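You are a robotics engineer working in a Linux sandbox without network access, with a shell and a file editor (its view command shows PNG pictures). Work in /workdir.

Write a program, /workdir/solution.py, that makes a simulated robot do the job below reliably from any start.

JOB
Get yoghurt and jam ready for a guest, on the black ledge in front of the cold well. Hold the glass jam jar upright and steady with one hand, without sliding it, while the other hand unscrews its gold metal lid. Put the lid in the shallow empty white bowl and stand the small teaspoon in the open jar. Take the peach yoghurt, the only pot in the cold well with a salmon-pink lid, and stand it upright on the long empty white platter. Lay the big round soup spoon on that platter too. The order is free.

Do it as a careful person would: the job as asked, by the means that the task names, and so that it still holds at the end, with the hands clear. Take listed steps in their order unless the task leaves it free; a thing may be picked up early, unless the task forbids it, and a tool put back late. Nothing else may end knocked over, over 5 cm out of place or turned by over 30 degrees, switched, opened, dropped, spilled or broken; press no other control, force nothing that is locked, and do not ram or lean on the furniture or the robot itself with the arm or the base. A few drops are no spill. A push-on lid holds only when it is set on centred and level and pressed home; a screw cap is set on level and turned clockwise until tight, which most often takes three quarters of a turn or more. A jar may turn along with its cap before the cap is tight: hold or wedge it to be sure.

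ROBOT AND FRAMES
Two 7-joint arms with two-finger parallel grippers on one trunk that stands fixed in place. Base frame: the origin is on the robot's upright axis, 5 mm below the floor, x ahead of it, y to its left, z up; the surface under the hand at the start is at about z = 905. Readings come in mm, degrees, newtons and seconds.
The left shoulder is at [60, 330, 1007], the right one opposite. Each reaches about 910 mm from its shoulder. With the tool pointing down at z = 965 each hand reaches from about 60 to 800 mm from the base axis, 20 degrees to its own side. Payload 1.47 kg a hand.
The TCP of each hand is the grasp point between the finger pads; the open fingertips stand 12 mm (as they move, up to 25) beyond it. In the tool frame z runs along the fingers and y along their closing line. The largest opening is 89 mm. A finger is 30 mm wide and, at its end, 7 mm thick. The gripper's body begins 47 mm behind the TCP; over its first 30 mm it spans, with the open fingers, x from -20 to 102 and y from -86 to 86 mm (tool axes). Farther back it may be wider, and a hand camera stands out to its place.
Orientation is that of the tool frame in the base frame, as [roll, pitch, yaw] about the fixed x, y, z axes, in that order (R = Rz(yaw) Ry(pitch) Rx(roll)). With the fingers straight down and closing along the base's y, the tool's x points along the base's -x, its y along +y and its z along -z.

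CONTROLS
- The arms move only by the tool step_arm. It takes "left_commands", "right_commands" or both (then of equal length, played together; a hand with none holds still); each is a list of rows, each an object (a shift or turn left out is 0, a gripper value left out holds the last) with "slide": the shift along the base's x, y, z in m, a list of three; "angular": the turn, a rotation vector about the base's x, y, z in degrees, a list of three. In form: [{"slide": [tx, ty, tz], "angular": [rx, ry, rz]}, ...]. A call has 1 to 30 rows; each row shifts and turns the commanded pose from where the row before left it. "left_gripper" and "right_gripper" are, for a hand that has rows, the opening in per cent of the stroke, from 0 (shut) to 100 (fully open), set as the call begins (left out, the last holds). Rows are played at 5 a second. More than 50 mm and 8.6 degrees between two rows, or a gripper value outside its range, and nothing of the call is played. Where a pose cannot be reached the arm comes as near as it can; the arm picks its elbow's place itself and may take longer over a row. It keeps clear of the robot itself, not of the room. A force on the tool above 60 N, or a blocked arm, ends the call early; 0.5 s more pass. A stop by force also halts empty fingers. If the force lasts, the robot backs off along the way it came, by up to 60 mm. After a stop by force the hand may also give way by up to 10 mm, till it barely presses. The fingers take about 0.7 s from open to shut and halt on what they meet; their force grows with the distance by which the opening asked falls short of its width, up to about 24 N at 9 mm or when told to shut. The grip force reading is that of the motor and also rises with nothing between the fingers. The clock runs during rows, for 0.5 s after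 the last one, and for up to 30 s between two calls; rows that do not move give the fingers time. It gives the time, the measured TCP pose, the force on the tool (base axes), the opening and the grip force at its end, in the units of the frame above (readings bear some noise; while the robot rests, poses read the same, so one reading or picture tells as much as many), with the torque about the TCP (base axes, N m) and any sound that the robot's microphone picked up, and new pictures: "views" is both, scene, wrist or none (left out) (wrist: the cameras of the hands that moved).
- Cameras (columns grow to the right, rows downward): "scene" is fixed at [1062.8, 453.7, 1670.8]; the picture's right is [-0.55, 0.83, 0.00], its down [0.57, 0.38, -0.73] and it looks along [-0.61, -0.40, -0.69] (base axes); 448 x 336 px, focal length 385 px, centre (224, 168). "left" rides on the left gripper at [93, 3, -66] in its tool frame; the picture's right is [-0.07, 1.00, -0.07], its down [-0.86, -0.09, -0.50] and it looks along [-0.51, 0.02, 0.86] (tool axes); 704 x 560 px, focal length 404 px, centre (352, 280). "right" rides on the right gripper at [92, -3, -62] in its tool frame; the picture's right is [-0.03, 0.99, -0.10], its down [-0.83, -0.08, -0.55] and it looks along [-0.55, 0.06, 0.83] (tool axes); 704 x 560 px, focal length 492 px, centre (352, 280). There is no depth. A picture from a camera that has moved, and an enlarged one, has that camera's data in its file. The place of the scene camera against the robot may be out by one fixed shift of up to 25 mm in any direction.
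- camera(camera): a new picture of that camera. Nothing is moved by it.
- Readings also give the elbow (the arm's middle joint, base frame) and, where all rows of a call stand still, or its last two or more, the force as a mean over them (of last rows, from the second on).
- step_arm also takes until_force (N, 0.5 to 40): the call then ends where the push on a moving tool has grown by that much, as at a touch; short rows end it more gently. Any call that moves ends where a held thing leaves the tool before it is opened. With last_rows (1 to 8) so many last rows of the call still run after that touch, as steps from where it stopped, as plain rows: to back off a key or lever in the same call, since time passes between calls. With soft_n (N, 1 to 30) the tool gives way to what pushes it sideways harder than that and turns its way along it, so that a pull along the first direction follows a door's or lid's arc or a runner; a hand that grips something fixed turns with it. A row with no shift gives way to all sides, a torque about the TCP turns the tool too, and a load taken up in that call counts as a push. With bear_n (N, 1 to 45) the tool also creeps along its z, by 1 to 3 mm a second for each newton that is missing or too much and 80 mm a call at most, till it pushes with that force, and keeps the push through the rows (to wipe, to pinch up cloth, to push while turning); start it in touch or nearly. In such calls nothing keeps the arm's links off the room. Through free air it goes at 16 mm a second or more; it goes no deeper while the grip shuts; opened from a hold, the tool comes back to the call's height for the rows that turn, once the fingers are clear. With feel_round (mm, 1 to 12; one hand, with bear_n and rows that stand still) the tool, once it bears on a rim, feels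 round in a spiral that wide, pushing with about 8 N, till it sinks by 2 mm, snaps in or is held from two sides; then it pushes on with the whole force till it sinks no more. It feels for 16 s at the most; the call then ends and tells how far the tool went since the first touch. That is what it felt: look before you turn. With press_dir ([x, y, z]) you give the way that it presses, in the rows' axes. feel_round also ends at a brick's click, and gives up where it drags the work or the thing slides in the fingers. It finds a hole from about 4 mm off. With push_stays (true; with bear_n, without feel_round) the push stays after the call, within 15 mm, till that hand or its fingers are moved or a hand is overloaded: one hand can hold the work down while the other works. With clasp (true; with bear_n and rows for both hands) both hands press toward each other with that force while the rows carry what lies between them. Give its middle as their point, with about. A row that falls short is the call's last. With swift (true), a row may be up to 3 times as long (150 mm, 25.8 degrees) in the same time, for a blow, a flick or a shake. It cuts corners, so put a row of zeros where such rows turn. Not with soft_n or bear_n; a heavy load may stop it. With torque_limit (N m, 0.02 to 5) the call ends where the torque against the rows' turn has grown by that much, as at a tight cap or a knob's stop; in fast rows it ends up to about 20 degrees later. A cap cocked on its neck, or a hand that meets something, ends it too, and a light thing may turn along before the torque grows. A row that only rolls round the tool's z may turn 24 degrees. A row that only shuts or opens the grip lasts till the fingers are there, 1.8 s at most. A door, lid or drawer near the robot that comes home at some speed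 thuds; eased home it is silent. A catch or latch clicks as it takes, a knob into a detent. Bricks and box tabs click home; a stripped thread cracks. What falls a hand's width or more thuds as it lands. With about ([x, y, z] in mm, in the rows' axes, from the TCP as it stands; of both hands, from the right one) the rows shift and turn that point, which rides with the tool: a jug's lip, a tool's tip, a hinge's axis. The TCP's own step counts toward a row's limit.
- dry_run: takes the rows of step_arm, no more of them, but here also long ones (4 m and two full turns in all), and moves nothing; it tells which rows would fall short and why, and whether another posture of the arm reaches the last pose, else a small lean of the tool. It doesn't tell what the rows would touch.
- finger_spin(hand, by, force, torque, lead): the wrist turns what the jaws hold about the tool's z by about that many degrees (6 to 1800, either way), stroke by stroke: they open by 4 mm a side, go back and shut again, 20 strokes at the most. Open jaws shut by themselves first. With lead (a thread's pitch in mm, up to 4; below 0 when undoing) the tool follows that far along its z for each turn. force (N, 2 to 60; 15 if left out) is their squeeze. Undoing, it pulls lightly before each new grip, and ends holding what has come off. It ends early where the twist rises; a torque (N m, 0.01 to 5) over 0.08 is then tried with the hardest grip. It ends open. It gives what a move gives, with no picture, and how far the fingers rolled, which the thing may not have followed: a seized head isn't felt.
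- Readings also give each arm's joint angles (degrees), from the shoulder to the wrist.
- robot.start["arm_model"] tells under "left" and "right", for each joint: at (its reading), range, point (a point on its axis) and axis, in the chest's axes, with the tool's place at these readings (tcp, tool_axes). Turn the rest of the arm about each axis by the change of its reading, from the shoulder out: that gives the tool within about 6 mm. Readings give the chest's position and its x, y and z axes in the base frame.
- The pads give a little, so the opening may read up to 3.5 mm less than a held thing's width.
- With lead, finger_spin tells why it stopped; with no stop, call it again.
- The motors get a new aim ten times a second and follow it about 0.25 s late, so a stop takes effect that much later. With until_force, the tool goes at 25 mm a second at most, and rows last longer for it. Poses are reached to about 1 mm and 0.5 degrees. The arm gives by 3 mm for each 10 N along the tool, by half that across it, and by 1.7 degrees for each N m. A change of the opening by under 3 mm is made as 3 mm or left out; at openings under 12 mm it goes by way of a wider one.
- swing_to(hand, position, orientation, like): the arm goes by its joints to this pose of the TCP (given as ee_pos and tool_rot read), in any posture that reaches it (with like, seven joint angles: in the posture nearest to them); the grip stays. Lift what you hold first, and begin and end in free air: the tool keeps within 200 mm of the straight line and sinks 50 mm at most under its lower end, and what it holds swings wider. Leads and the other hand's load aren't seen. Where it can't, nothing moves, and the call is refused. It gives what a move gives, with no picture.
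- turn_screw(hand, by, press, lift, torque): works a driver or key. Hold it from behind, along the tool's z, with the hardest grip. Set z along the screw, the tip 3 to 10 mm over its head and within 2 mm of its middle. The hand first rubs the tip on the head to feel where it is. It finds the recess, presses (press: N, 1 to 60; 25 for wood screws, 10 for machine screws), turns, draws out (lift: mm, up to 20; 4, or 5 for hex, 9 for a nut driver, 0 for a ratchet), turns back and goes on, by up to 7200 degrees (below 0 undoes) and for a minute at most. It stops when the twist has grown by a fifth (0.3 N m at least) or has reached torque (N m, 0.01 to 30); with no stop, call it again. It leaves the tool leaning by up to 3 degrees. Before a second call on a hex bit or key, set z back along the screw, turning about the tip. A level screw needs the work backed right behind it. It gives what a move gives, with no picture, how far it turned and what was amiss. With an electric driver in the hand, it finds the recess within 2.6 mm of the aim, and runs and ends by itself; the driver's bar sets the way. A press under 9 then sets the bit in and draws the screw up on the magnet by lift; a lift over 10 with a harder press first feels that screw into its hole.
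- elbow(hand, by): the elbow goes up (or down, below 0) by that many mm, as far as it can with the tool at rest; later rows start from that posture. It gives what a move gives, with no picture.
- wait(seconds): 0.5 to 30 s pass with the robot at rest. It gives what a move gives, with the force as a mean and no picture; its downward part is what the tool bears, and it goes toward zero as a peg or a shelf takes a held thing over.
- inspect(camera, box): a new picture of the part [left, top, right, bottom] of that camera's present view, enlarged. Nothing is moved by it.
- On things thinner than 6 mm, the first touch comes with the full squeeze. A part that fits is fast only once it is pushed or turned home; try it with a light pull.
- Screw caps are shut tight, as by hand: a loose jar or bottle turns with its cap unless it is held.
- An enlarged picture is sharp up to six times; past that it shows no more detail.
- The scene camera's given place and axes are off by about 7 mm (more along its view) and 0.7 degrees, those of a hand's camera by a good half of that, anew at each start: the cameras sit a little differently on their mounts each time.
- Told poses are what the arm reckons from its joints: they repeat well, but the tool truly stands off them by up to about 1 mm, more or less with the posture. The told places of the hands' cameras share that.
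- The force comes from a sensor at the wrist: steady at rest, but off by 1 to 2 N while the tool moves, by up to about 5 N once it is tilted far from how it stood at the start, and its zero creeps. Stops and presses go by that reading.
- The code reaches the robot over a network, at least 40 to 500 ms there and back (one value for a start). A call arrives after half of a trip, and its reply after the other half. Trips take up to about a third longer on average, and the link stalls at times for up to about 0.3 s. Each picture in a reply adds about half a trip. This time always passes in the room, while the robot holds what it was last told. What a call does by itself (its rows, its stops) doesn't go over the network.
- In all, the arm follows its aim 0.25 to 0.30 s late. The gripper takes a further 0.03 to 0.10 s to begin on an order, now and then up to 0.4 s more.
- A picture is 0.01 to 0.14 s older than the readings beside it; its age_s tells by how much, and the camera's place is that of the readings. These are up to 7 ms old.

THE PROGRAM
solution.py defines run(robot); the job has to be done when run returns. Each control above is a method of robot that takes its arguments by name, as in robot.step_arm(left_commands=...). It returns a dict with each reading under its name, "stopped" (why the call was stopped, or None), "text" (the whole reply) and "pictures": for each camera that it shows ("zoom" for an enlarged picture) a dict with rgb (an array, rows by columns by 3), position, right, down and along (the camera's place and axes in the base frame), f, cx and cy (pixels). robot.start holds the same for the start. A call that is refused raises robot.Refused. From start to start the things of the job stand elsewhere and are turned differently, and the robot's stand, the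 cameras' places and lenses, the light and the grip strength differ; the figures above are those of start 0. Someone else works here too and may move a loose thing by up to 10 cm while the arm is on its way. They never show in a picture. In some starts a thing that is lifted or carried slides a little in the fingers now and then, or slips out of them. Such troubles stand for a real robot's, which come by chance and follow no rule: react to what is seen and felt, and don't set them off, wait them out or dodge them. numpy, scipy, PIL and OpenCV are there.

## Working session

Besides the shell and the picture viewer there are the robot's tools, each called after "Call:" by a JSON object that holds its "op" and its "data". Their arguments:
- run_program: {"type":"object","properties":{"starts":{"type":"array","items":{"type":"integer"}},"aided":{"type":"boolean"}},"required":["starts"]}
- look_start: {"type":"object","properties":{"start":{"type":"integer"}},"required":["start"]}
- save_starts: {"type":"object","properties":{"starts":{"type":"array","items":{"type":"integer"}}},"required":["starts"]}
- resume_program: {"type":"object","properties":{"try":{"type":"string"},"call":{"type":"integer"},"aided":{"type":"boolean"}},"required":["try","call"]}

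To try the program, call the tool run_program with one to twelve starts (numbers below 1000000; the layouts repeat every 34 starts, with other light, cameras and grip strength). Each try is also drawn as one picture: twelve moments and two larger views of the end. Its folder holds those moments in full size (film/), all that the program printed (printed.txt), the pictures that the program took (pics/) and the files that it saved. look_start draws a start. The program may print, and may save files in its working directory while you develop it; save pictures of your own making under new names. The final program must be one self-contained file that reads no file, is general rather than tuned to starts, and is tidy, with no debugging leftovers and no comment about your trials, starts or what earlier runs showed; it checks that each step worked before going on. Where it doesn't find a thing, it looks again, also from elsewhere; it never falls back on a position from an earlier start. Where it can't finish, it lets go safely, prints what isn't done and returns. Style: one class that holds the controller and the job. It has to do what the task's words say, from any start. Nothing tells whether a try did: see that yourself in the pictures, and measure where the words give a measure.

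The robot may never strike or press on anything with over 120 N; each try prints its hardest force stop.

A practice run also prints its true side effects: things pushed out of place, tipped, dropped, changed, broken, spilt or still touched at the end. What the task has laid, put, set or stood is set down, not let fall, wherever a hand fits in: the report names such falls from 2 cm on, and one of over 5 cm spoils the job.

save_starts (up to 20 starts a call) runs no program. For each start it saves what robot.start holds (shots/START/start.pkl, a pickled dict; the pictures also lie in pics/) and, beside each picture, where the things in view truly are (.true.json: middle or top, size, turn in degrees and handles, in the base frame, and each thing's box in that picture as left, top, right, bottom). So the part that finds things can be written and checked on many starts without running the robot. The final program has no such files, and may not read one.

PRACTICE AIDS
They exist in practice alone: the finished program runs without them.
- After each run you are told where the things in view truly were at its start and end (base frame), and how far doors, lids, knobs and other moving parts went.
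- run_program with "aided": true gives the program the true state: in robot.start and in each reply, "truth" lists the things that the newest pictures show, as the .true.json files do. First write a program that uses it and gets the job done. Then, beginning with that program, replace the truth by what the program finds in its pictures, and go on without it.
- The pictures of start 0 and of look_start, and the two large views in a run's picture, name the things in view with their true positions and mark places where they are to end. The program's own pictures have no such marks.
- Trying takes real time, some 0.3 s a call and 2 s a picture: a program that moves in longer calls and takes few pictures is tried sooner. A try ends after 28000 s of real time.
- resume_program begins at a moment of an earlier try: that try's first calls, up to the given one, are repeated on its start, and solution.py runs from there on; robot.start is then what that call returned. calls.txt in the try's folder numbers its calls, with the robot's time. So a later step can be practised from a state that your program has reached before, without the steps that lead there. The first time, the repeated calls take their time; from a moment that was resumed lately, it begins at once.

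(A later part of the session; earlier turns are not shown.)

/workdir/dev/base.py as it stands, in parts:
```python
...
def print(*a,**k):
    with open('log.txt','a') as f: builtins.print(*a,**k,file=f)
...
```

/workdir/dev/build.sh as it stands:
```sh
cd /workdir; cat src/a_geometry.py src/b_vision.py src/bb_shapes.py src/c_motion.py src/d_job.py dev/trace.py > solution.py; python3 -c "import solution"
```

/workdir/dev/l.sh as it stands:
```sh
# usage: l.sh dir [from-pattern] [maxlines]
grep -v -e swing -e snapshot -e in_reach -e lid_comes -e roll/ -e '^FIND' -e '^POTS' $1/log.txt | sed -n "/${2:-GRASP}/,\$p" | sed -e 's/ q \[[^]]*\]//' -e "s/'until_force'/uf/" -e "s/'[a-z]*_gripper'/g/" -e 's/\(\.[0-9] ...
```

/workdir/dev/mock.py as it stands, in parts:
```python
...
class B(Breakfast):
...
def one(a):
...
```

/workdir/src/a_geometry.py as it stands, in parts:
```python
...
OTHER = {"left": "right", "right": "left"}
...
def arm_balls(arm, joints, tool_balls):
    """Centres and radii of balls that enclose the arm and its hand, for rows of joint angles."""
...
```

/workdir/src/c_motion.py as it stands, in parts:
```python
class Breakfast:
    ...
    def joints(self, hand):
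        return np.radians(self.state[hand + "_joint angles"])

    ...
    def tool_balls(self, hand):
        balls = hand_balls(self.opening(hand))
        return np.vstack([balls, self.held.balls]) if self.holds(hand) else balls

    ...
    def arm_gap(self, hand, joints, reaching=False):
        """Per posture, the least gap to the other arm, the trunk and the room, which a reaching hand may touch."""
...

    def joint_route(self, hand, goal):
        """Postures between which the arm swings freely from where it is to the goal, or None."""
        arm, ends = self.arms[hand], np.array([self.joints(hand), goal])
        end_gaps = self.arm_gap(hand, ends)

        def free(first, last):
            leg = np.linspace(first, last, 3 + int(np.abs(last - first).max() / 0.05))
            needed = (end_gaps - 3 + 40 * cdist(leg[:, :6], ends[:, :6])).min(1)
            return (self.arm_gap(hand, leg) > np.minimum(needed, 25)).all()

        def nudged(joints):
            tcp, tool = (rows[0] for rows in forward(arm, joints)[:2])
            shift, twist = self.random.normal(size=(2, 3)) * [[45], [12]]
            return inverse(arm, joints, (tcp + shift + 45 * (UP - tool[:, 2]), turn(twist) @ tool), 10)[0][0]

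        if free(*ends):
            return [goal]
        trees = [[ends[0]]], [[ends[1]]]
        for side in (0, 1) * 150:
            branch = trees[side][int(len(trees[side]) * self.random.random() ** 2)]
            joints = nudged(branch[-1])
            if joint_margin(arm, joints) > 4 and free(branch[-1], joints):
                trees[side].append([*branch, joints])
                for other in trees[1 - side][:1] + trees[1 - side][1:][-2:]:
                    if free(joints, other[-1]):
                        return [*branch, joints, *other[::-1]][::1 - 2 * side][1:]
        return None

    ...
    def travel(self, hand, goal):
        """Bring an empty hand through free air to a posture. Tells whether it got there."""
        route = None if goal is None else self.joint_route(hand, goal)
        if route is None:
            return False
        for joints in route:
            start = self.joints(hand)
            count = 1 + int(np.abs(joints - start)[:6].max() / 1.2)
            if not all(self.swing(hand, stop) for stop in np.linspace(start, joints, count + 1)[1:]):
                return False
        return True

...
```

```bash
            if abs(wrap(heading - self.bearing(hand, foot))) < 100:
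                rot = aim(heading, lean)
                position = foot + 66 * UP + 6 * rot[:, 2] + aside * toward(heading)
                gap = self.hand_gap([(position - back * rot[:, 2], rot) for back in (0, 5, 15, 30)], STROKE, ("pot", "well"))
                if gap > 0:
                    grasps.append(((position, rot), 6 * min(gap, 7) - 0.5 * lean + 1.5 * aside + 30 * (lean > needed_lean)))
        return grasps

    def serve_yoghurt(self):
        if not self.held:
            hand, pose = self.approach("pot", self.pot_grasps, STROKE)
            self.reach_in(hand, "pot", pose)
            self.confirm("pot", self.snapshot(hand))
            self.close_on(hand, "pot")
            self.take_up(hand, "pot")
        self.deliver([self.pose_for(self.platter_spot(92, 0), turn(yaw * UP)) for yaw in range(0, 360, 15)], 30)

    def serve_teaspoon(self):
        if self.jar_is_shut():
            raise RuntimeError("the jar is still shut")
        if not self.held:
            self.take_flat("teaspoon", [(-54, 180, 60), (-54, 0, 30), (-15, 0, 0), (-15, 180, 0), (5, 0, 0)], 28, 8)
        jar, watcher, poses = self.places["jar"].foot, OTHER[self.held.hand], []
        for view in self.look(watcher, jar + 100 * UP, 330, self.bearing(watcher, jar), 75):
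            self.confirm("jar", view)
        for heading in range(0, 360, 15):
            axes = turn(heading * UP) @ turn([0, -78, 0]) @ turn(180 * UP)
            pose = self.pose_for(jar + 2 * UP - 15 * toward(heading) - axes @ [70, 0, 13], axes)
            if self.hand_gap([pose], 10) > -6:
                poses.append(pose)
        if self.deliver(poses, 40, watcher):
            self.places["teaspoon"] = self.places["jar"]._replace(scale=0.5)
            self.room["teaspoon"] = disc(jar, 45, self.table + 140)

    def serve(self, name, step):
        """Carry out a step until its thing is home, recovering from whatever goes wrong."""
        for _ in range(6):
            try:
                for thing in (name, HOME[name]):
                    if thing in self.lost:
                        self.relocate(thing)
                if self.is_served(name):
                    return
                step()
            except (RuntimeError, self.robot.Refused) as trouble:
                print(trouble)
                log("TROUBLE", trouble)
                self.check_hold()
                self.back_out()

    def run(self):
        self.survey()
        steps = {"soup spoon": self.serve_soup_spoon, "lid": self.serve_lid,
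                 "pot": self.serve_yoghurt, "teaspoon": self.serve_teaspoon}
        for name, step in steps.items():
            self.serve(name, step)
            if self.held:
                return
            if name in self.places: self.look_around(laid_out(self.places[name])[0].mean(0), ((-40, 50), (40, 50)))
        for hand in SIDE:
            self.park(hand)
        print("not done:", [name for name in steps if not self.is_served(name)])
E
python3 - <<'E'
s=open('/workdir/src/bb_shapes.py').read()
s=s.replace('''# The openings between''','''# The score from which an outline counts as found.
LEAST_SCORE = {"platter": 0.7, "bowl": 0.6, "jar": 0.3, "lid": 0.5, "pot": 0.45, "soup spoon": 0.52, "teaspoon": 0.5}
# The openings between''')
open('/workdir/src/bb_shapes.py','w').write(s)
E
cat > dev/mock.py <<'E'
"""Kinematic stand-in: checks the planner alone. usage: mock.py first last [jitter seed]"""
import sys,os,json,pickle,time,io,contextlib
os.environ['OMP_NUM_THREADS']=os.environ['OPENBLAS_NUM_THREADS']='1'
sys.path.insert(0,'/workdir')
import solution as S
from solution import *
class Mock:
    class Refused(Exception): pass
    def __init__(s,k):
        s.start=pickle.load(open(f'/workdir/shots/{k}/start.pkl','rb'));s.st={a:b for a,b in s.start.items() if a!='pictures'}
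        s.arm={h:read_arm_model(s.start,h) for h in SIDE};s.q={h:np.radians(s.start[h+'_joint angles']) for h in SIDE};s.n=0;s.mingap=99
        s.start={**s.start,**s.out()}
    def out(s,text=''):
        for h in SIDE:
            p,r=forward(s.arm[h],s.q[h])[:2]
            s.st.update({h+'_ee_pos':p[0],h+'_tool_rot':Rotation.from_matrix(r[0]).as_euler('xyz',degrees=True),h+'_joint angles':np.degrees(s.q[h])})
        s.n+=1
        return {**s.st,'stopped':None,'text':text}
    def wait(s,**k): return s.out()
    def dry_run(s,**k): return {'text':''}
    def swing_to(s,hand,like,**k): s.q[hand]=np.radians(like);return s.out()
    def step_arm(s,**k):
        h='left' if 'left_commands' in k else 'right';p,r=(x[0] for x in forward(s.arm[h],s.q[h])[:2]);t=''
        if h+'_gripper' in k: s.st[h+'_width']=k[h+'_gripper']*.89 or s.w;s.st[h+'_grasp_force']=0 if k[h+'_gripper'] else 25
        for row in k[h+'_commands']:
            p=p+1000*np.array(row.get('slide',[0,0,0]));r=turn(row.get('angular',[0,0,0]))@r
            q,ok=inverse(s.arm[h],s.q[h],(p,r),12);s.q[h]=q[0]
            if not ok[0]: t='out of reach';S.log('UNREACH',h,p.round())
        return s.out(t)
N={'apricot jam jar':'jar','lid':'lid','teaspoon':'teaspoon','peach yoghurt pot':'pot','spare platter':'platter','soup spoon':'soup spoon','spare bowl':'bowl'}
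class B(Breakfast):
    def snapshot(s,hand): return None
    def confirm(s,*a): pass
    def relocate(s,n): s.look_around(s.places[n].foot);s.lost.discard(n)
    def close_on(s,hand,name):
        s.robot.w={'jar':70,'lid':61,'pot':69}.get(name,8);super().close_on(hand,name)
    def survey(s):
        S.log('SWEEP',len(s.sweep()))
        T={};A=[]
        for c in ('scene','left','right'):
            for t in json.load(open(f'/workdir/shots/{s.k}/pics/000_{c}.true.json'))['things']:
                if 'centre' in t and t['name'] in N: T[N[t['name']]]=t
        if 'lid' not in T: T['lid']=dict(T['jar'],foot_top_z=[T['jar']['foot_top_z'][0]+93])
        s.table=T['lid']['foot_top_z'][0]-93;pot=np.array(T['pot']['centre']);h=T['pot']['yaw']+16+2
        if s.k in HEAD: h=HEAD[s.k]
        ahead,left=toward(h)[:2],toward(h+90)[:2];rear=pot[:2]@ahead-155;front=rear-288;end=pot[:2]@left-120
        s.room={"ledge": Block(ahead * (front + rear) / 2, h, ((rear - front) / 2, 2000), 0, s.table),
            "counter": Block(ahead * (rear + 400) + left * (end - 800), h, (400, 800), 0, s.table + 20),
            "well": Block(ahead * (rear + 400), h, (400, 2000), 0, s.table - 45)}
        for i,j in product(range(4),range(2)):
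            if i+j: s.room[f'p{i}{j}']=disc(pot[:2]+74.3*(i*ahead+j*left),36,s.table-64)
        for n,t in T.items():
            if n!='jar': s.note(n,Place(SHAPES[n],at(t['centre'],t['foot_top_z'][0]),t['yaw'],1,1))
        if s.seed:
            g=np.random.default_rng(s.seed*100+s.k)
            for n in g.permutation(['soup spoon','teaspoon','lid','bowl','platter','pot'])[:3]:
                old=s.places[n]
                for _ in range(50):
                    p=old._replace(foot=old.foot+g.uniform(40,100)*toward(g.uniform(0,360)))
                    pts=laid_out(p)[0];ok=plan_distance(s.room['well' if n=='pot' else 'ledge'],pts).max()<-8
                    if ok and all(plan_distance(b,pts).min()>12 for k,b in s.room.items() if k not in('ledge','well',n,'jar' if n=='lid' else '')): s.note(n,p);break
        s.lost.clear()
HEAD=json.load(open('/workdir/dev/head.json')) if os.path.exists('/workdir/dev/head.json') else {}
HEAD={int(k):v for k,v in HEAD.items()}
def one(a):
    k,seed=a;L=[];S.log=lambda *x:L.append(x);S.print=lambda *x:L.append(('PRINT',*x))
    r=Mock(k);b=B(r);b.k=k;b.seed=seed;t=time.time()
    try: b.run()
    except Exception: L.append(('CRASH',S.traceback.format_exc()[-500:]))
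    o=[]
    for x in L:
        if x[0]=='GRASP': o.append(f'{x[1][:3]}:{x[2][0]} h{x[4]} l{x[5]}')
        elif x[0]=='CARRY': o.append(f'>{x[3]}/{x[4]}^{x[8]}')
        elif x[0]=='JARPLAN': o.append(f'J{x[1]}:{x[2][0][1][0]}{x[2][0][2]}/{x[2][0][0]}')
        elif x[0]=='SWEEP' and x[1]==9 or x[0] in('NOTE','FELT','TROUBLE') or x[-1]==[]: pass
        else: o.append('['+' '.join(map(str,x))+']')
    return f'{k} {time.time()-t:.0f}s '+' '.join(o)[:700]
if __name__=='__main__':
    from multiprocessing import Pool
    ks=eval(sys.argv[1]);seed=int(sys.argv[2]) if len(sys.argv)>2 else 0
    with Pool(2) as p:
        for l in p.imap(one,[(k,seed) for k in ks]): print(l,flush=True)
E
sh dev/build.sh; python3 - <<'E'
import json
H={}
for k in range(34):
    T={}
    for c in ('scene','left','right'):
        for t in json.load(open(f'/workdir/shots/{k}/pics/000_{c}.true.json'))['things']:
            if 'centre' in t: T[t['name']]=t
    print(k,[n for n in ('apricot jam jar','lid','teaspoon','peach yoghurt pot','spare platter','soup spoon','spare bowl') if n not in T],T.get('peach yoghurt pot',{}).get('yaw'),T.get('yoghurt platter',{}).get('yaw'),end=' | ')
    if 'yoghurt platter' in T: H[k]=T['yoghurt platter']['yaw']
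json.dump(H,open('/workdir/dev/head.json','w'))
E
```

```text
0 [] -23.0 None | 1 [] -14.0 None | 2 [] -16.0 None | 3 [] -24.0 None | 4 [] -19.0 None | 5 [] -25.0 None | 6 [] -16.0 None | 7 [] -19.0 None | 8 [] -23.0 None | 9 [] -23.0 None | 10 [] -22.0 None | 11 [] -22.0 None | 12 ['spare bowl'] -13.0 None | 13 [] -24.0 None | 14 [] -23.0 None | 15 [] -16.0 None | 16 [] -23.0 None | 17 [] -19.0 None | 18 [] -22.0 None | 19 [] -22.0 None | 20 [] -25.0 None | 21 [] -13.0 None | 22 [] -17.0 None | 23 [] -15.0 None | 24 [] -20.0 None | 25 [] -19.0 None | 26 [] -20.0 None | 27 [] -16.0 None | 28 [] -12.0 None | 29 ['spare bowl'] -21.0 None | 30 [] -25.0 None | 31 [] -21.0 None | 32 [] -13.0 None | 33 [] -15.0 None | 
```

```bash
cd /workdir && rm dev/head.json && python3 - <<'E'
s=open('dev/mock.py').read()
s=s.replace("        for i,j in product(range(4)","        T.setdefault('bowl',dict(centre=[430,-520],yaw=0,foot_top_z=[s.table]))\n        for i,j in product(range(4)")
open('dev/mock.py','w').write(s)
E
timeout 570 python3 dev/mock.py "range(0,12)"
```

```text
0 12s sou:l h1 l0 >25/3^70 J21:l15/109 >24/3^146 pot:r h40 l10 >-9/14^97 pot:l h-45 l0 >25/3^105 tea:r h112 l0 >25/3^248
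1 8s sou:l h-88 l0 >12/6^69 J13:l30/121 >25/3^146 pot:r h50 l20 >25/3^104 tea:r h34 l0 >18/6^248
2 8s sou:l h-80 l0 >25/3^70 J22:l15/122 >25/3^146 pot:r h45 l20 >25/3^185 tea:r h-92 l0 >14/9^248
3 10s sou:l h85 l0 >25/3^69 J14:l15/119 >24/3^146 pot:r h40 l10 >-11/17^82 pot:l h-55 l0 >25/3^175 tea:l h61 l0 >22/4^248
4 4s sou:l h-97 l0 >25/3^69 J9:l0/125 >24/3^146 pot:r h45 l10 >25/3^185 tea:r h151 l0 >24/4^248
5 6s sou:l h-104 l0 >25/3^68 J12:l-45/114 >25/3^146 pot:r h40 l0 >25/3^103 tea:r h162 l0 >11/13^248
6 6s sou:l h-84 l0 >25/3^68 J20:l-15/120 >24/3^146 pot:r h45 l20 >23/6^103 tea:r h-16 l0 >-10/3^122 tea:r h180 l0 >24/4^248
7 12s sou:l h90 l0 >25/3^69 J3:r-15/96 >24/3^146 pot:r h45 l20 >-9/4^82 pot:l h-50 l0 >25/3^104 tea:l h110 l0 >6/7^248
8 5s sou:r h88 l0 >25/3^69 J1:l-45/104 >25/3^146 pot:r h40 l0 >23/6^104 tea:r h-95 l0 >14/11^248
9 6s sou:l h-94 l0 >25/3^69 J19:l-30/119 >24/3^146 pot:r h40 l10 >25/3^104 tea:r h105 l0 >25/3^248
10 5s sou:l h-102 l0 >25/3^70 J7:l-45/111 >25/3^146 pot:r h40 l0 >25/3^105 tea:r h86 l0 >14/8^248
11 51s sou:l h-102 l0 >19/3^69 J13:l-30/114 [PRINT the hands didn't get to the jar] J13:l-30/115 [PRINT the hands didn't get to the jar] J15:l-30/115 [PRINT the hands didn't get to the jar] J15:l-30/115 [PRINT the hands didn't get to the jar] J13:l-30/114 [PRINT the hands didn't get to the jar] J12:l-30/114 [PRINT the hands didn't get to the jar] pot:r h40 l10 >25/3^104 [PRINT the jar is still shut] [PRINT the jar is still shut] [PRINT the jar is still shut] [PRINT the jar is still shut] [PRINT the jar is still shut] [PRINT the jar is still shut] [PRINT not done: ['lid', 'teaspoon']]
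```

```bash
cd /workdir && cat > /tmp/t.py <<'E'
import sys;sys.path.insert(0,'/workdir/dev')
import mock
from mock import *
np.set_printoptions(suppress=True,precision=0,linewidth=200)
old=B.joint_route
def jr(s,hand,goal):
    r=old(s,hand,goal)
    if r is None or len(r)>1:
        leg=np.linspace(s.joints(hand),goal,20)
        print(hand,r and len(r),np.degrees(s.joints(hand)),np.degrees(goal),s.arm_gap(hand,leg),s.places.get('jar',[0,0])[1],np.degrees(s.joints(OTHER[hand])))
        if r is None:
            c,rr=arm_balls(s.arms[hand],goal,s.tool_balls(hand));c2,r2=arm_balls(s.arms[OTHER[hand]],s.joints(OTHER[hand]),s.tool_balls(OTHER[hand]))
            D=cdist(c[0],c2[0])-rr[:,None]-r2;i,j=np.unravel_index(D.argmin(),D.shape);print(D.min(),i,j,c[0][i],c2[0][j],rr[i],r2[j])
            sys.exit()
    return r
B.joint_route=jr
print(one((11,0)))
E
python3 /tmp/t.py
```

```text
left 2 [-51. -36.   2. 116.   2.  90.  -4.] [  98.  -12.   -2.  144. -100.   66.  132.] [151. 153. 154. 158. 164. 169. 157. 149. 143. 138. 134. 131. 128. 126. 129. 126.  78.  45.  19.  39.] [ 275. -170.  901.] [-48. -36.  -0. 115.   0.  91.  -3.]
right None [-48. -36.  -0. 115.   0.  91.  -3.] [ 36. -42.   1. 137.   1.  85.  66.] [38. 34. 31. 28. 25. 24. 23. 23. 23. 25. 27. 29. 33. 36. 40. 45. 50. 55. 47. 42.] [ 275. -170.  901.] [  98.   -2.   -2.  146. -104.   68.  145.]
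75.80672558004906 1 34 [  16. -269. 1007.] [ 115. -165.  977.] 60.0 11.0
```

```bash
cd /workdir && python3 - <<'E'
s=open('src/c_motion.py').read()
s=s.replace('def joint_route(self, hand, goal):','def joint_route(self, hand, goal, clearance):').replace('np.minimum(needed, 25)','np.minimum(needed, clearance)').replace('(0, 1) * 150','(0, 1) * 80')
s=s.replace('else self.joint_route(hand, goal)\n','else self.joint_route(hand, goal, 25) or self.joint_route(hand, goal, 12)\n')
open('src/c_motion.py','w').write(s)
E
sh dev/build.sh; timeout 570 python3 dev/mock.py "range(11,34)"
```

```text
11 11s sou:l h-102 l0 >19/3^69 J13:l-30/114 >24/3^146 pot:r h40 l10 >25/3^104 tea:r h-84 l0 >13/4^248
12 9s sou:l h-79 l0 >25/3^70 J16:r0/100 >-13/6^146 lid:r h45 l0 >24/3^93 pot:r h50 l30 >24/6^186 tea:r h-128 l0 >18/2^248
13 7s sou:l h-99 l0 >25/3^69 J16:l-15/120 >24/3^146 pot:r h40 l0 >25/3^104 tea:r h-97 l0 >7/10^248
14 12s sou:l h-90 l0 >21/3^137 J15:r15/99 >-13/8^146 lid:r h30 l0 >25/3^92 pot:r h40 l0 >-9/8^82 pot:l h-45 l0 >25/3^182 tea:r h60 l0 >22/5^248
15 5s sou:l h-90 l0 >25/3^70 J5:l-30/112 >24/3^146 pot:r h45 l20 >24/5^105 tea:r h70 l0 >25/5^248
16 4s sou:r h94 l0 >25/3^69 J3:l-30/114 >25/3^146 pot:r h40 l10 >25/3^104 tea:r h175 l0 >23/9^248
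17 5s sou:l h-101 l0 >25/3^69 J3:l0/124 >24/3^146 pot:r h45 l0 >25/3^185 tea:r h-95 l0 >14/5^248
18 7s sou:l h91 l0 >25/3^70 J11:l-105/120 >24/3^146 pot:r h40 l0 >25/3^105 tea:r h-107 l0 >5/4^248
19 5s sou:l h-87 l0 >25/3^69 J8:l-15/119 >25/3^146 pot:r h40 l0 >25/3^171 tea:r h-5 l0 >19/8^248
20 4s sou:l h74 l0 >25/3^70 J1:l-120/102 >25/3^146 pot:r h40 l20 >25/3^185 tea:l h91 l0 >20/6^248
21 6s sou:l h-6 l0 >22/3^68 J7:l-15/123 >25/3^146 pot:r h50 l30 >7/9^104 tea:r h-19 l0 >23/4^248
22 5s sou:l h-95 l0 >15/6^70 J7:l-15/121 >25/3^146 pot:r h45 l10 >25/3^105 tea:r h0 l0 >21/10^248
23 14s sou:l h81 l0 >22/3^69 J14:r45/98 >-14/3^146 lid:r h30 l0 >25/3^93 pot:r h45 l20 >-23/39^82 pot:l h-55 l0 >25/3^104 tea:l h-62 l0 >24/5^248
24 4s sou:l h47 l0 >24/3^70 J8:l-90/113 >25/3^146 pot:r h45 l20 >25/3^105 tea:r h83 l0 >25/5^248
25 6s sou:l h-90 l0 >25/3^69 J1:l-60/89 >24/3^146 pot:r h45 l20 >21/11^104 tea:r h-86 l0 >21/14^248
26 7s sou:l h-83 l0 >18/4^69 J18:l0/123 >25/3^146 pot:r h45 l20 >25/3^104 tea:r h102 l0 >25/5^248
27 11s sou:l h85 l0 >14/6^70 J10:r0/98 >20/7^146 pot:r h45 l10 >-9/3^94 pot:l h-35 l0 >25/3^105 tea:l h136 l0 >15/10^248
28 5s sou:l h-82 l0 >25/3^69 J9:l0/120 >25/3^146 pot:r h50 l30 >25/3^105 tea:r h138 l0 >24/3^248
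29 12s sou:l h87 l0 >25/3^69 J19:l15/118 >25/3^146 pot:r h40 l10 >-9/4^96 pot:l h-35 l0 >25/3^104 tea:r h-16 l0 >23/7^248
30 11s sou:l h-102 l0 >25/3^69 J16:l15/106 >22/6^146 pot:r h40 l0 >-9/8^96 pot:l h-50 l0 >25/3^104 tea:r h-23 l0 >23/6^248
31 12s sou:l h-102 l0 >20/3^68 J15:l15/118 >25/3^146 pot:r h40 l0 >-15/18^115 pot:l h-30 l0 >25/3^103 tea:r h-27 l0 >18/4^248
32 12s sou:l h-85 l0 >18/3^69 J20:l0/122 >25/3^146 pot:r h50 l10 >25/3^104 tea:r h113 l0 >25/3^248
33 40s sou:l h104 l0 >22/3^69 J15:r0/125 >24/3^146 pot:r h45 l20 >-40/42^82 pot:r h15 l0 >-28/3^82 pot:r h10 l0 >-28/3^82 pot:r h10 l0 >-28/3^82 pot:r h5 l0 >-28/3^82 pot:r h10 l0 >-28/3^82 tea:l h-139 l0 >25/3^248 [PRINT not done: ['pot']]
```

Call:
{"op": "run_program", "data": {"starts": [0,6,7,11], "aided": true}}

```text
start 0: the program ran to its end; ended at 493 s after 264 calls; force stops 0; side effects: none; picture: runs/009_start0/film.png
truly, at the start (base frame, mm): apricot jam jar middle [551.0, 44.0, 956.0], turned 161.0 degrees; lid middle [551.0, 44.0, 1004.0], turned 161.0 degrees; spare bowl top [476.0, -377.0, 911.0], turned 2.0 degrees; teaspoon middle [482.0, -205.0, 912.0], turned -68.0 degrees; jam top [551.0, 44.0, 909.0], turned 161.0 degrees; peach yoghurt pot middle [748.0, -274.0, 808.0], turned -23.0 degrees; spare platter middle [499.0, 369.0, 915.0], turned -19.0 degrees; soup spoon middle [417.0, 173.0, 914.0], turned -179.0 degrees; fridge switch middle [324.0, -56.0, 798.0], turned to 10.0 degrees (shut -10.0, open 10.0); spare bowl middle [476.0, -377.0, 930.0], turned 2.0 degrees; fridge thermostat middle [310.0, -140.0, 795.0], turned to -25.0 degrees (shut -75.0, open 75.0); foil lid middle [657.0, -25.0, 832.0], its own corners [[628.0, -27.0, 834.0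], [664.0, -54.0, 841.0], [686.0, -23.0, 831.0], [651.0, 2.0, 824.0]], 100% lying open
truly, at the end (base frame, mm): apricot jam jar middle [552.0, 43.0, 956.0], turned 156.0 degrees; lid middle [478.0, -377.0, 918.0], turned 121.0 degrees; spare bowl top [477.0, -377.0, 911.0], turned 2.0 degrees; teaspoon middle [552.0, 45.0, 972.0], turned -77.0 degrees; peach yoghurt pot middle [415.0, 397.0, 942.0], turned -22.0 degrees; spare platter middle [499.0, 369.0, 915.0], turned -19.0 degrees; soup spoon middle [532.0, 343.0, 918.0], turned 174.0 degrees; foil lid middle [415.0, 395.0, 975.0], its own corners [[382.0, 383.0, 975.0], [429.0, 364.0, 975.0], [449.0, 411.0, 975.0], [401.0, 431.0, 975.0]], 100% lying open; spare bowl middle [477.0, -377.0, 930.0], turned 2.0 degrees; cereal bowl middle [580.0, -713.0, 937.0], turned -119.0 degrees
truly, parts that move: fridge switch turns from -10 (shut) to 10 (open) degrees: 10 at the start, 10 to 10 on the way, 10 at the end; fridge thermostat turns from -75 (shut) to 75 (open) degrees: -25 at the start, -25 to -25 on the way, -25 at the end; kitchen scale tare button slides from 0 (shut) to 2 (open) mm: -0 at the start, -0 to -0 on the way, -0 at the end; cold well thermostat turns from -75 (shut) to 75 (open) degrees: -25 at the start, -25 to -25 on the way, -25 at the end; glass cupboard drawer slides from 0 (shut) to 475 (open) mm: 0 at the start, 0 to 0 on the way, 0 at the end; cooling switch turns from -10 (shut) to 10 (open) degrees: 10 at the start, 10 to 10 on the way, 10 at the end; canopy light switch turns from -10 (shut) to 10 (open) degrees: 10 at the start, 10 to 10 on the way, 10 at the end
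the soup spoon isn't where it was
not done: []

start 6: the program ran to its end; ended at 667 s after 354 calls; force stops 0; side effects: none; picture: runs/009_start6/film.png
truly, at the start (base frame, mm): apricot jam jar middle [389.0, -120.0, 951.0], turned -4.0 degrees; lid middle [389.0, -120.0, 1000.0], turned 78.0 degrees; spare bowl top [512.0, -333.0, 905.0], turned 99.0 degrees; teaspoon middle [513.0, -144.0, 907.0], turned -16.0 degrees; jam top [389.0, -120.0, 903.0], turned -4.0 degrees; peach yoghurt pot middle [778.0, -188.0, 802.0], turned -16.0 degrees; spare platter middle [492.0, 245.0, 910.0], turned -88.0 degrees; soup spoon middle [355.0, 191.0, 909.0], turned -84.0 degrees; spare bowl middle [512.0, -333.0, 924.0], turned 99.0 degrees; fridge thermostat middle [327.0, -109.0, 790.0], turned to -25.0 degrees (shut -75.0, open 75.0); fridge switch middle [331.0, -23.0, 792.0], turned to 10.0 degrees (shut -10.0, open 10.0); kitchen scale tare button middle [621.0, -421.0, 919.0], slid to -0.0 (shut 0.0, open 2.0)
truly, at the end (base frame, mm): apricot jam jar middle [396.0, -127.0, 951.0], turned -3.0 degrees; lid middle [512.0, -333.0, 912.0], turned -43.0 degrees; spare bowl top [512.0, -333.0, 905.0], turned 99.0 degrees; teaspoon middle [343.0, -29.0, 903.0], turned 46.0 degrees; jam top [396.0, -127.0, 903.0], turned -3.0 degrees; peach yoghurt pot middle [495.0, 152.0, 936.0], turned -16.0 degrees; spare platter middle [492.0, 245.0, 910.0], turned -88.0 degrees; soup spoon middle [477.0, 279.0, 913.0], turned -88.0 degrees; spare bowl middle [512.0, -333.0, 924.0], turned 99.0 degrees
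truly, parts that move: fridge thermostat turns from -75 (shut) to 75 (open) degrees: -25 at the start, -25 to -25 on the way, -25 at the end; fridge switch turns from -10 (shut) to 10 (open) degrees: 10 at the start, 10 to 10 on the way, 10 at the end; kitchen scale tare button slides from 0 (shut) to 2 (open) mm: -0 at the start, -0 to -0 on the way, -0 at the end; cold well thermostat turns from -75 (shut) to 75 (open) degrees: -25 at the start, -25 to -25 on the way, -25 at the end; glass cupboard drawer slides from 0 (shut) to 475 (open) mm: 0 at the start, 0 to 0 on the way, 0 at the end
the soup spoon isn't where it was
the teaspoon didn't get to the jar
the teaspoon slipped out of the right hand
the right hand missed the teaspoon
the right hand missed the teaspoon
the right hand missed the teaspoon
the right hand missed the teaspoon
not done: ['teaspoon']

start 7: the program ran to its end; ended at 420 s after 215 calls; force stops 0; side effects: none; picture: runs/009_start7/film.png
truly, at the start (base frame, mm): apricot jam jar middle [524.0, 191.0, 952.0], turned 24.0 degrees; lid middle [524.0, 191.0, 1001.0], turned 45.0 degrees; spare bowl top [536.0, 22.0, 907.0], turned 0.0 degrees; teaspoon middle [360.0, 143.0, 908.0], turned -70.0 degrees; jam top [524.0, 191.0, 905.0], turned 24.0 degrees; peach yoghurt pot middle [772.0, -247.0, 804.0], turned -19.0 degrees; spare platter middle [512.0, 421.0, 911.0], turned -91.0 degrees; soup spoon middle [365.0, 399.0, 910.0], turned -90.0 degrees; spare bowl middle [536.0, 22.0, 926.0], turned 0.0 degrees; fridge switch middle [334.0, -59.0, 793.0], turned to 10.0 degrees (shut -10.0, open 10.0); fridge thermostat middle [326.0, -144.0, 791.0], turned to -25.0 degrees (shut -75.0, open 75.0); serving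 fork middle [684.0, 337.0, 784.0], turned -108.0 degrees
truly, at the end (base frame, mm): apricot jam jar middle [524.0, 191.0, 952.0], turned 24.0 degrees; lid middle [524.0, 191.0, 1001.0], turned 45.0 degrees; spare bowl top [536.0, 22.0, 907.0], turned 0.0 degrees; teaspoon middle [360.0, 143.0, 908.0], turned -70.0 degrees; jam top [524.0, 191.0, 905.0], turned 24.0 degrees; peach yoghurt pot middle [511.0, 329.0, 938.0], turned -19.0 degrees; spare platter middle [512.0, 421.0, 911.0], turned -91.0 degrees; soup spoon middle [499.0, 458.0, 914.0], turned -91.0 degrees; foil lid middle [511.0, 327.0, 971.0], its own corners [[479.0, 313.0, 971.0], [527.0, 297.0, 971.0], [544.0, 345.0, 971.0], [496.0, 361.0, 971.0]], 100% lying open; cooling switch middle [342.0, 461.0, 793.0], turned to 10.0 degrees (shut -10.0, open 10.0); cold well thermostat middle [333.0, 376.0, 791.0], turned to -25.0 degrees (shut -75.0, open 75.0)
truly, parts that move: fridge switch turns from -10 (shut) to 10 (open) degrees: 10 at the start, 10 to 10 on the way, 10 at the end; fridge thermostat turns from -75 (shut) to 75 (open) degrees: -25 at the start, -25 to -25 on the way, -25 at the end; cold well thermostat turns from -75 (shut) to 75 (open) degrees: -25 at the start, -25 to -25 on the way, -25 at the end; cooling switch turns from -10 (shut) to 10 (open) degrees: 10 at the start, 10 to 10 on the way, 10 at the end
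the hands didn't get to the jar
the hands didn't get to the jar
the hands didn't get to the jar
the right hand can't get out of the way
the hands didn't get to the jar
the right hand can't get out of the way
the jar is still shut
the jar is still shut
the jar is still shut
the jar is still shut
the jar is still shut
the jar is still shut
not done: ['lid', 'teaspoon']

start 11: the program ran to its end; ended at 415 s after 240 calls; force stops 0; side effects: none; picture: runs/009_start11/film.png
truly, at the start (base frame, mm): apricot jam jar middle [275.0, -170.0, 953.0], turned 162.0 degrees; lid middle [275.0, -170.0, 1001.0], turned -161.0 degrees; spare bowl top [378.0, -520.0, 907.0], turned 139.0 degrees; teaspoon middle [444.0, -269.0, 908.0], turned 96.0 degrees; jam top [275.0, -170.0, 905.0], turned 162.0 degrees; peach yoghurt pot middle [679.0, -316.0, 804.0], turned -22.0 degrees; spare platter middle [473.0, 266.0, 912.0], turned 88.0 degrees; soup spoon middle [300.0, 197.0, 910.0], turned -102.0 degrees; fridge switch middle [253.0, -103.0, 794.0], turned to 10.0 degrees (shut -10.0, open 10.0); spare bowl middle [378.0, -520.0, 926.0], turned 139.0 degrees; fridge thermostat middle [239.0, -187.0, 791.0], turned to -25.0 degrees (shut -75.0, open 75.0); foil lid middle [585.0, -68.0, 829.0], its own corners [[556.0, -70.0, 830.0], [592.0, -97.0, 838.0], [614.0, -66.0, 827.0], [578.0, -41.0, 821.0]], 100% lying open; foil lid middle [608.0, -28.0, 833.0], its own corners [[584.0, -27.0, 818.0], [598.0, -44.0, 857.0], [633.0, -28.0, 848.0], [617.0, -12.0, 810.0]], 64% lying open; foil lid middle [609.0, 2.0, 827.0], its own corners [[590.0, 23.0, 820.0], [593.0, -22.0, 817.0], [628.0, -18.0, 833.0], [624.0, 25.0, 836.0]], 100% lying open;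 cream cheese portion middle [610.0, -34.0, 829.0], turned -47.0 degrees; foil lid middle [615.0, -68.0, 829.0], its own corners [[603.0, -82.0, 851.0], [630.0, -46.0, 846.0], [627.0, -54.0, 807.0], [601.0, -88.0, 814.0]], 21% lying open
truly, at the end (base frame, mm): apricot jam jar middle [274.0, -166.0, 953.0], turned 163.0 degrees; lid middle [378.0, -521.0, 914.0], turned 82.0 degrees; spare bowl top [378.0, -521.0, 907.0], turned 139.0 degrees; teaspoon middle [275.0, -168.0, 968.0], turned 145.0 degrees; peach yoghurt pot middle [469.0, 174.0, 938.0], turned -22.0 degrees; spare platter middle [473.0, 266.0, 912.0], turned 88.0 degrees; soup spoon middle [459.0, 303.0, 914.0], turned -92.0 degrees; spare bowl middle [378.0, -521.0, 926.0], turned 139.0 degrees; kitchen scale tare button middle [505.0, -556.0, 920.0], slid to -0.0 (shut 0.0, open 2.0); kitchen scale middle [607.0, -549.0, 910.0], turned -118.0 degrees
truly, parts that move: fridge switch turns from -10 (shut) to 10 (open) degrees: 10 at the start, 10 to 10 on the way, 10 at the end; fridge thermostat turns from -75 (shut) to 75 (open) degrees: -25 at the start, -25 to -25 on the way, -25 at the end; kitchen scale tare button slides from 0 (shut) to 2 (open) mm: -0 at the start, -0 to -0 on the way, -0 at the end; cold well thermostat turns from -75 (shut) to 75 (open) degrees: -25 at the start, -25 to -25 on the way, -25 at the end; cooling switch turns from -10 (shut) to 10 (open) degrees: 10 at the start, 10 to 10 on the way, 10 at the end; canopy light switch turns from -10 (shut) to 10 (open) degrees: 10 at the start, 10 to 10 on the way, 10 at the end; glass cupboard drawer slides from 0 (shut) to 475 (open) mm: 0 at the start, 0 to 0 on the way, 0 at the end
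the soup spoon isn't where it was
not done: []
```

```bash
cd /workdir; W=150 sh dev/l.sh runs/009_start6 "GRASP.teaspoon" 400 | grep -v -e approach/grip -e NOTE -e back_out -e park/grip | head -75; grep "FIND teas" runs/009_start6/log.txt | tail -2 | cut -c1-300
```

```text
GRASP teaspoon right [ 516.4 -145.4  923.1] -16 0
CONFIRM teaspoon [-0.4 -0.1 -0. ] 0.1 0.87 seen 1.0
197 take_flat/feel_down/move r 1  t 374.4 [516.3,-145.3,1023.0] [-180,0,-16] F [0.0,0.0,0.3] w 27.6 0.0   
198 take_flat/feel_down/move r 16 {uf: 3} t 378.4 [516.1,-145.7,944.5] [-180,0,-16] F [-0.1,0.4,0.4] w 27.6 0.0   
199 take_flat/feel_down/move r 7 {uf: 3} t 380.7 [516.3,-145.4,927.9] [-180,0,-16] F [-0.4,0.2,0.3] w 27.6 0.0   
200 take_flat/feel_down/move r 15 {uf: 3} t 382.8 [516.2,-145.4,924.8] [-180,0,-16] F [-0.3,0.3,1.2] w 27.6 0.0  stopped in row 7 (right hand): the fo
FELT teaspoon 1.7
201 take_flat/shift/move r 1  t 383.8 [516.2,-145.4,924.8] [-180,0,-16] F [-0.5,0.3,0.8] w 27.6 0.0   
CONFIRM teaspoon [-0.3  0.  -0. ] -0.0 0.74 seen 0.86
204 take_flat/close_on/grip r 1 {g: 0.0} t 387.1 [516.3,-145.4,924.9] [-180,0,-16] F [-0.1,0.3,0.9] w 6.4 27.5   
CONFIRM jar [ 1. -2.  0.] -0.0 0.34 seen 1.0
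CARRY teaspoon right -9 3 [486. -20. 926.] 0 top 136
214 put_aside/carry/move r 16  t 412.1 [515.4,-145.6,1036.0] [-180,0,-16] F [-0.3,0.3,-0.3] w 6.4 26.7   
      TRUE tea [511,-144,1017] -15.0 5 [1004.0,1030.0] [[493.0,-139.0,1018.0]]
215 put_aside/carry/move r 23  t 417.6 [485.2,-20.2,948.0] [180,0,0] F [-0.1,0.2,-0.2] w 6.4 27.0   
      TRUE tea [481,-20,929] 1.0 5 [916.0,942.0] [[461.0,-20.0,930.0]]
216 set_down/feel_down/move r 1  t 418.6 [485.4,-20.2,948.0] [180,0,0] F [0.0,0.2,-0.2] w 6.4 27.2   
217 set_down/feel_down/move r 1 {uf: 3} t 419.6 [485.4,-20.2,948.0] [180,0,0] F [-0.1,0.2,-0.1] w 6.4 26.9   
218 set_down/feel_down/move r 7 {uf: 3} t 421.8 [485.7,-20.1,931.2] [180,0,0] F [-0.4,0.0,0.0] w 6.4 27.6   
      TRUE tea [481,-20,912] 1.0 5 [899.0,925.0] [[462.0,-20.0,913.0]]
219 set_down/feel_down/move r 15 {uf: 3} t 424.5 [485.5,-19.7,924.7] [180,0,0] F [-0.1,0.4,1.1] w 6.4 27.4  stopped in row 10 (right hand): the force 
      TRUE tea [481,-20,907] 0.0 3 [899.0,914.0] [[462.0,-20.0,906.0]]
FELT ledge -1.6
220 put_aside/set_down/grip r 1 {g: 29.66} t 426.0 [485.5,-19.6,924.8] [180,0,0] F [-0.1,0.3,0.6] w 26.0 0.2   
GRASP teaspoon right [425.4 -20.2 922.9] -180 0
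CONFIRM teaspoon [ 1.6  0.3 -0. ] 0.0 0.83 seen 1.0
227 take_flat/feel_down/move r 1  t 438.7 [426.5,-19.7,1023.0] [180,0,-180] F [0.0,0.0,0.3] w 27.6 0.0   
228 take_flat/feel_down/move r 16 {uf: 3} t 442.7 [427.2,-19.9,943.8] [180,0,-180] F [0.2,0.1,0.6] w 27.6 0.1   
229 take_flat/feel_down/move r 7 {uf: 3} t 445.0 [427.2,-19.9,927.2] [180,0,-180] F [-0.5,0.3,0.2] w 27.6 0.1   
230 take_flat/feel_down/move r 15 {uf: 3} t 446.8 [427.2,-19.7,924.7] [180,0,-180] F [-0.2,0.1,0.8] w 27.6 0.0  stopped in row 5 (right hand): the for
FELT teaspoon 1.8
231 take_flat/shift/move r 1  t 447.8 [427.2,-19.6,924.7] [180,0,-180] F [-0.3,0.1,0.5] w 27.6 0.0   
CONFIRM teaspoon [-0.   0.2 -0. ] 0.1 0.83 seen 0.34
234 take_flat/close_on/grip r 1 {g: 0.0} t 450.9 [427.5,-19.8,926.0] [180,0,-180] F [-0.4,0.1,2.9] w 8.8 27.2   
      TRUE tea [481,-19,909] 1.0 8 [897.0,921.0] [[461.0,-19.0,908.0]]
CONFIRM jar [ 1.  -0.4  0. ] -0.0 0.36 seen 1.0
CARRY teaspoon right 24 4 [ 392. -123. 1026.] 165 top 251
242 deliver/carry/move r 6  t 464.9 [426.9,-20.0,959.8] [180,0,-180] F [-0.2,0.2,0.0] w 8.8 27.8   
      TRUE tea [480,-19,943] 1.0 8 [931.0,956.0] [[461.0,-20.0,942.0]]
243 deliver/carry/move r 21  t 468.9 [400.9,-98.8,1144.3] [180,-59,169] F [0.7,1.8,0.8] w 0.0 22.6  stopped in row 16 (right hand): the held thing lef
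      TRUE tea [358,-35,910] 54.0 21 [895.0,924.0] [[347.0,-51.0,910.0]]
TROUBLE the teaspoon didn't get to the jar
SLIPPED teaspoon [ 404. -100. 1084.]
      TRUE tea [346,-30,904] 49.0 13 [891.0,918.0] [[334.0,-45.0,903.0]]
GRASP teaspoon right [314.  -68.8 922.6] -130 0
CONFIRM teaspoon [ 0.  0. -0.] 0.1 0.64 seen 1.0
262 take_flat/feel_down/move r 1  t 504.7 [314.1,-68.6,1022.5] [-180,0,-130] F [-0.4,0.3,0.6] w 28.0 0.0   
263 take_flat/feel_down/move r 16 {uf: 3} t 508.8 [314.1,-68.5,944.0] [180,0,-130] F [-0.2,0.5,0.7] w 27.6 0.0   
      TRUE jar [390,-122,951] -4.0 0 [899.0,1002.0] 
264 take_flat/feel_down/move r 7 {uf: 3} t 510.4 [314.2,-68.9,939.1] [-180,0,-130] F [-0.2,0.4,0.4] w 27.6 0.0  stopped in row 4 (right hand): the for
      TRUE jar [393,-124,951] -4.0 0 [899.0,1002.0] 
FELT teaspoon 16.5
265 take_flat/shift/move r 1  t 511.4 [314.3,-68.8,939.2] [-180,0,-130] F [-0.3,0.3,0.5] w 27.6 0.1   
CONFIRM teaspoon [-0.7  0.6 -0. ] 1.1 0.87 seen 0.45
268 take_flat/close_on/grip r 1 {g: 0.0} t 514.6 [314.3,-68.9,939.2] [-180,0,-130] F [-0.4,0.3,0.3] w 0.0 22.4   
TROUBLE the right hand missed the teaspoon
GRASP teaspoon right [312.7 -68.9 921.8] -130 0
CONFIRM teaspoon [ 0.8  0.4 -0. ] 0.6 0.61 seen 1.0
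286 take_flat/feel_down/move r 1  t 546.5 [313.9,-68.7,1021.9] [-180,0,-130] F [-0.6,0.5,0.9] w 27.6 0.0   
287 take_flat/feel_down/move r 16 {uf: 3} t 550.6 [313.8,-68.5,943.6] [180,0,-130] F [-0.4,0.3,0.6] w 27.6 0.0   
288 take_flat/feel_down/move r 7 {uf: 3} t 552.8 [314.0,-68.8,931.4] [-180,0,-130] F [-0.4,0.3,0.6] w 27.6 0.0  stopped in row 7 (right hand): the for
      TRUE jar [395,-126,951] -4.0 0 [899.0,1002.0] 
FELT teaspoon 9.6
289 take_flat/shift/move r 1  t 553.9 [314.0,-68.7,931.5] [-180,0,-130] F [-0.2,0.2,0.7] w 27.6 0.1   
CONFIRM teaspoon [-0.7  0.5 -0. ] 1.5 0.82 seen 0.41
292 take_flat/close_on/grip r 1 {g: 0.0} t 557.0 [314.0,-68.7,931.5] [-180,0,-130] F [-0.2,0.2,0.6] w 0.0 23.0   
TROUBLE the right hand missed the teaspoon
GRASP teaspoon right [312.1 -69.5 922.1] -130 0
CONFIRM teaspoon [ 0.7  0.6 -0. ] 0.7 0.62 seen 1.0
310 take_flat/feel_down/move r 1  t 588.8 [312.9,-69.1,1022.0] [-180,0,-130] F [-0.6,0.5,0.7] w 27.6 0.1   
311 take_flat/feel_down/move r 16 {uf: 3} t 592.8 [312.6,-69.1,943.5] [-180,0,-130] F [-0.1,0.2,0.9] w 27.6 0.0   
312 take_flat/feel_down/move r 7 {uf: 3} t 595.0 [313.1,-69.6,926.9] [-180,0,-130] F [-0.5,0.6,0.9] w 27.6 0.1   
313 take_flat/feel_down/move r 15 {uf: 3} t 596.7 [313.0,-69.5,924.9] [-180,0,-130] F [-0.4,0.1,1.4] w 27.6 0.1  stopped in row 4 (right hand): the fo
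FELT teaspoon 2.8
314 take_flat/shift/move r 1  t 597.8 [313.0,-69.4,924.9] [-180,0,-130] F [-0.1,0.2,1.0] w 27.6 0.1   
FIND teaspoon 3 [([346.0, -30.0, 897.0], 50, 0.72), ([407.0, 38.0, 899.0], 228, 0.35), ([319.0, -66.0, 898.0], 234, 0.35), ([348.0, -30.0, 902.0], 51, 0.59), ([521.0, 89.0, 906.0], 12, 0.32), ([477.0, 87.0, 906.0], 173, 0.25)]
FIND teaspoon 3 [([343.0, -28.0, 897.0], 47, 0.69), ([405.0, 38.0, 898.0], 227, 0.37), ([316.0, -58.0, 899.0], 228, 0.33), ([345.0, -29.0, 901.0], 48, 0.54), ([520.0, 88.0, 906.0], 11, 0.31), ([477.0, 86.0, 906.0], 173, 0.28)]
```

```bash
cd /workdir && grep -A12 -m1 JARPLAN runs/009_start7/log.txt | cut -c1-330; grep -B6 -m1 "TROUBLE the right hand can" runs/009_start7/log.txt | cut -c1-330;  for s in 0 6 11; do grep -B6 -m1 "TROUBLE" runs/009_start$s/log.txt | grep -e CONF -e TRUE | cut -c1-200; done
```

```text
JARPLAN 3 [(96, 'right', -15), (94, 'right', 15), (90, 'right', 0)]
74 travel/<genexpr>/swing r 0  t 143.6 [562.8, -359.5, 1170.1] [160, -26, -29] F [-0.4, 0.0, -0.1] w 88.7 0.0 q [15, -2, -4, 93, -32, 83, 47] off 4  
75 travel/<genexpr>/swing r 0  t 146.8 [438.4, 235.5, 1143.1] [173, -71, -2] F [-0.3, -0.4, -0.6] w 88.7 0.1 q [84, 31, -14, 73, -66, 76, 96] off 0  
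76 travel/<genexpr>/swing r 0  t 149.1 [447.0, 211.8, 1036.1] [-180, -80, -15] F [-0.5, -0.5, -0.5] w 88.7 0.1 q [87, 38, -17, 82, -72, 79, 117] off 1  
77 open_jar/shift/move r 14 {'until_force': 4} t 151.8 [446.8, 211.8, 994.5] [180, -80, -15] F [-0.3, -0.5, -0.4] w 88.7 0.0 q [87, 41, -17, 83, -73, 78, 121]   ['right hand out of reach, approached as far as the arm can: row 9 (row 9: the arm would meet the other arm; short by 4.0 mm and 0.0 degrees)']
TROUBLE the hands didn't get to the jar
78 travel/<genexpr>/swing r 0  t 154.0 [487.0, 185.7, 1123.7] [167, -81, 0] F [-0.5, -0.5, -0.5] w 88.7 0.1 q [84, 29, -19, 84, -77, 75, 108] off 0  
79 travel/<genexpr>/swing r 0  t 157.2 [548.1, -401.9, 1145.3] [154, -29, -32] F [-0.6, -0.3, -0.2] w 88.7 0.1 q [28, -4, -18, 100, -39, 83, 53] off 8  
80 travel/<genexpr>/swing r 0  t 160.5 [270.1, -560.1, 1180.2] [180, -10, -45] F [0.0, 0.0, -0.2] w 88.7 0.1 q [-46, -36, -1, 116, 0, 90, -2] off 0  
81 travel/<genexpr>/swing l 0  t 163.3 [434.9, 346.6, 1203.0] [-180, -50, -57] F [-1.9, 1.1, -1.0] w 88.7 0.1 q [-24, -29, -6, 120, 47, 86, -88] off 1  
82 look_around/look/snapshot r 0 {'seconds': 0.5} t 164.7 [270.2, -560.1, 1180.2] [180, -10, -45] F [-0.2, 0.1, -0.2] w 88.7 0.2 q [-46, -36, -1, 116, 0, 90, -2]   
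83 look_around/look/snapshot camera {'camera': 'left'} 
84 travel/<genexpr>/swing l 0  t 168.1 [517.9, 204.3, 1271.7] [180, -10, -16] F [-0.3, 0.6, -0.8] w 88.3 0.1 q [10, 4, 6, 62, 0, 104, -1] off 5  
112 travel/<genexpr>/swing r 0  t 222.0 [445.9, 212.4, 1035.3] [-180, -80, -15] F [-0.3, -0.2, -0.4] w 88.7 0.1 q [88, 38, -18, 82, -72, 79, 117] off 0  
113 open_jar/shift/move r 14 {'until_force': 4} t 224.7 [446.6, 212.3, 996.4] [180, -80, -15] F [-0.3, -0.2, -0.5] w 88.7 0.0 q [87, 41, -18, 83, -72, 78, 121]   ['right hand out of reach, approached as far as the arm can: row 9 (row 9: the arm would meet the other arm; short by 5.0 mm and 0.0 degrees)']
TROUBLE the hands didn't get to the jar
REFUSED swing_to it found no way there; nothing moved
REFUSED swing_to it found no way there; nothing moved
REFUSED swing_to it found no way there; nothing moved
TROUBLE the right hand can't get out of the way
CONFIRM soup spoon [-7.   1.3  0. ] -3.4 0.0 seen 0.51
CONFIRM soup spoon [0.5 0.6 0. ] -0.2 0.17 seen 0.97
      TRUE soup [339, 256, 926] -93.0 49 [889.0, 964.0] [[340.0, 281.0, 930.0]]
CONFIRM soup spoon [ 1.5 -2.2 -0. ] 0.8 0.06 seen 0.95
```

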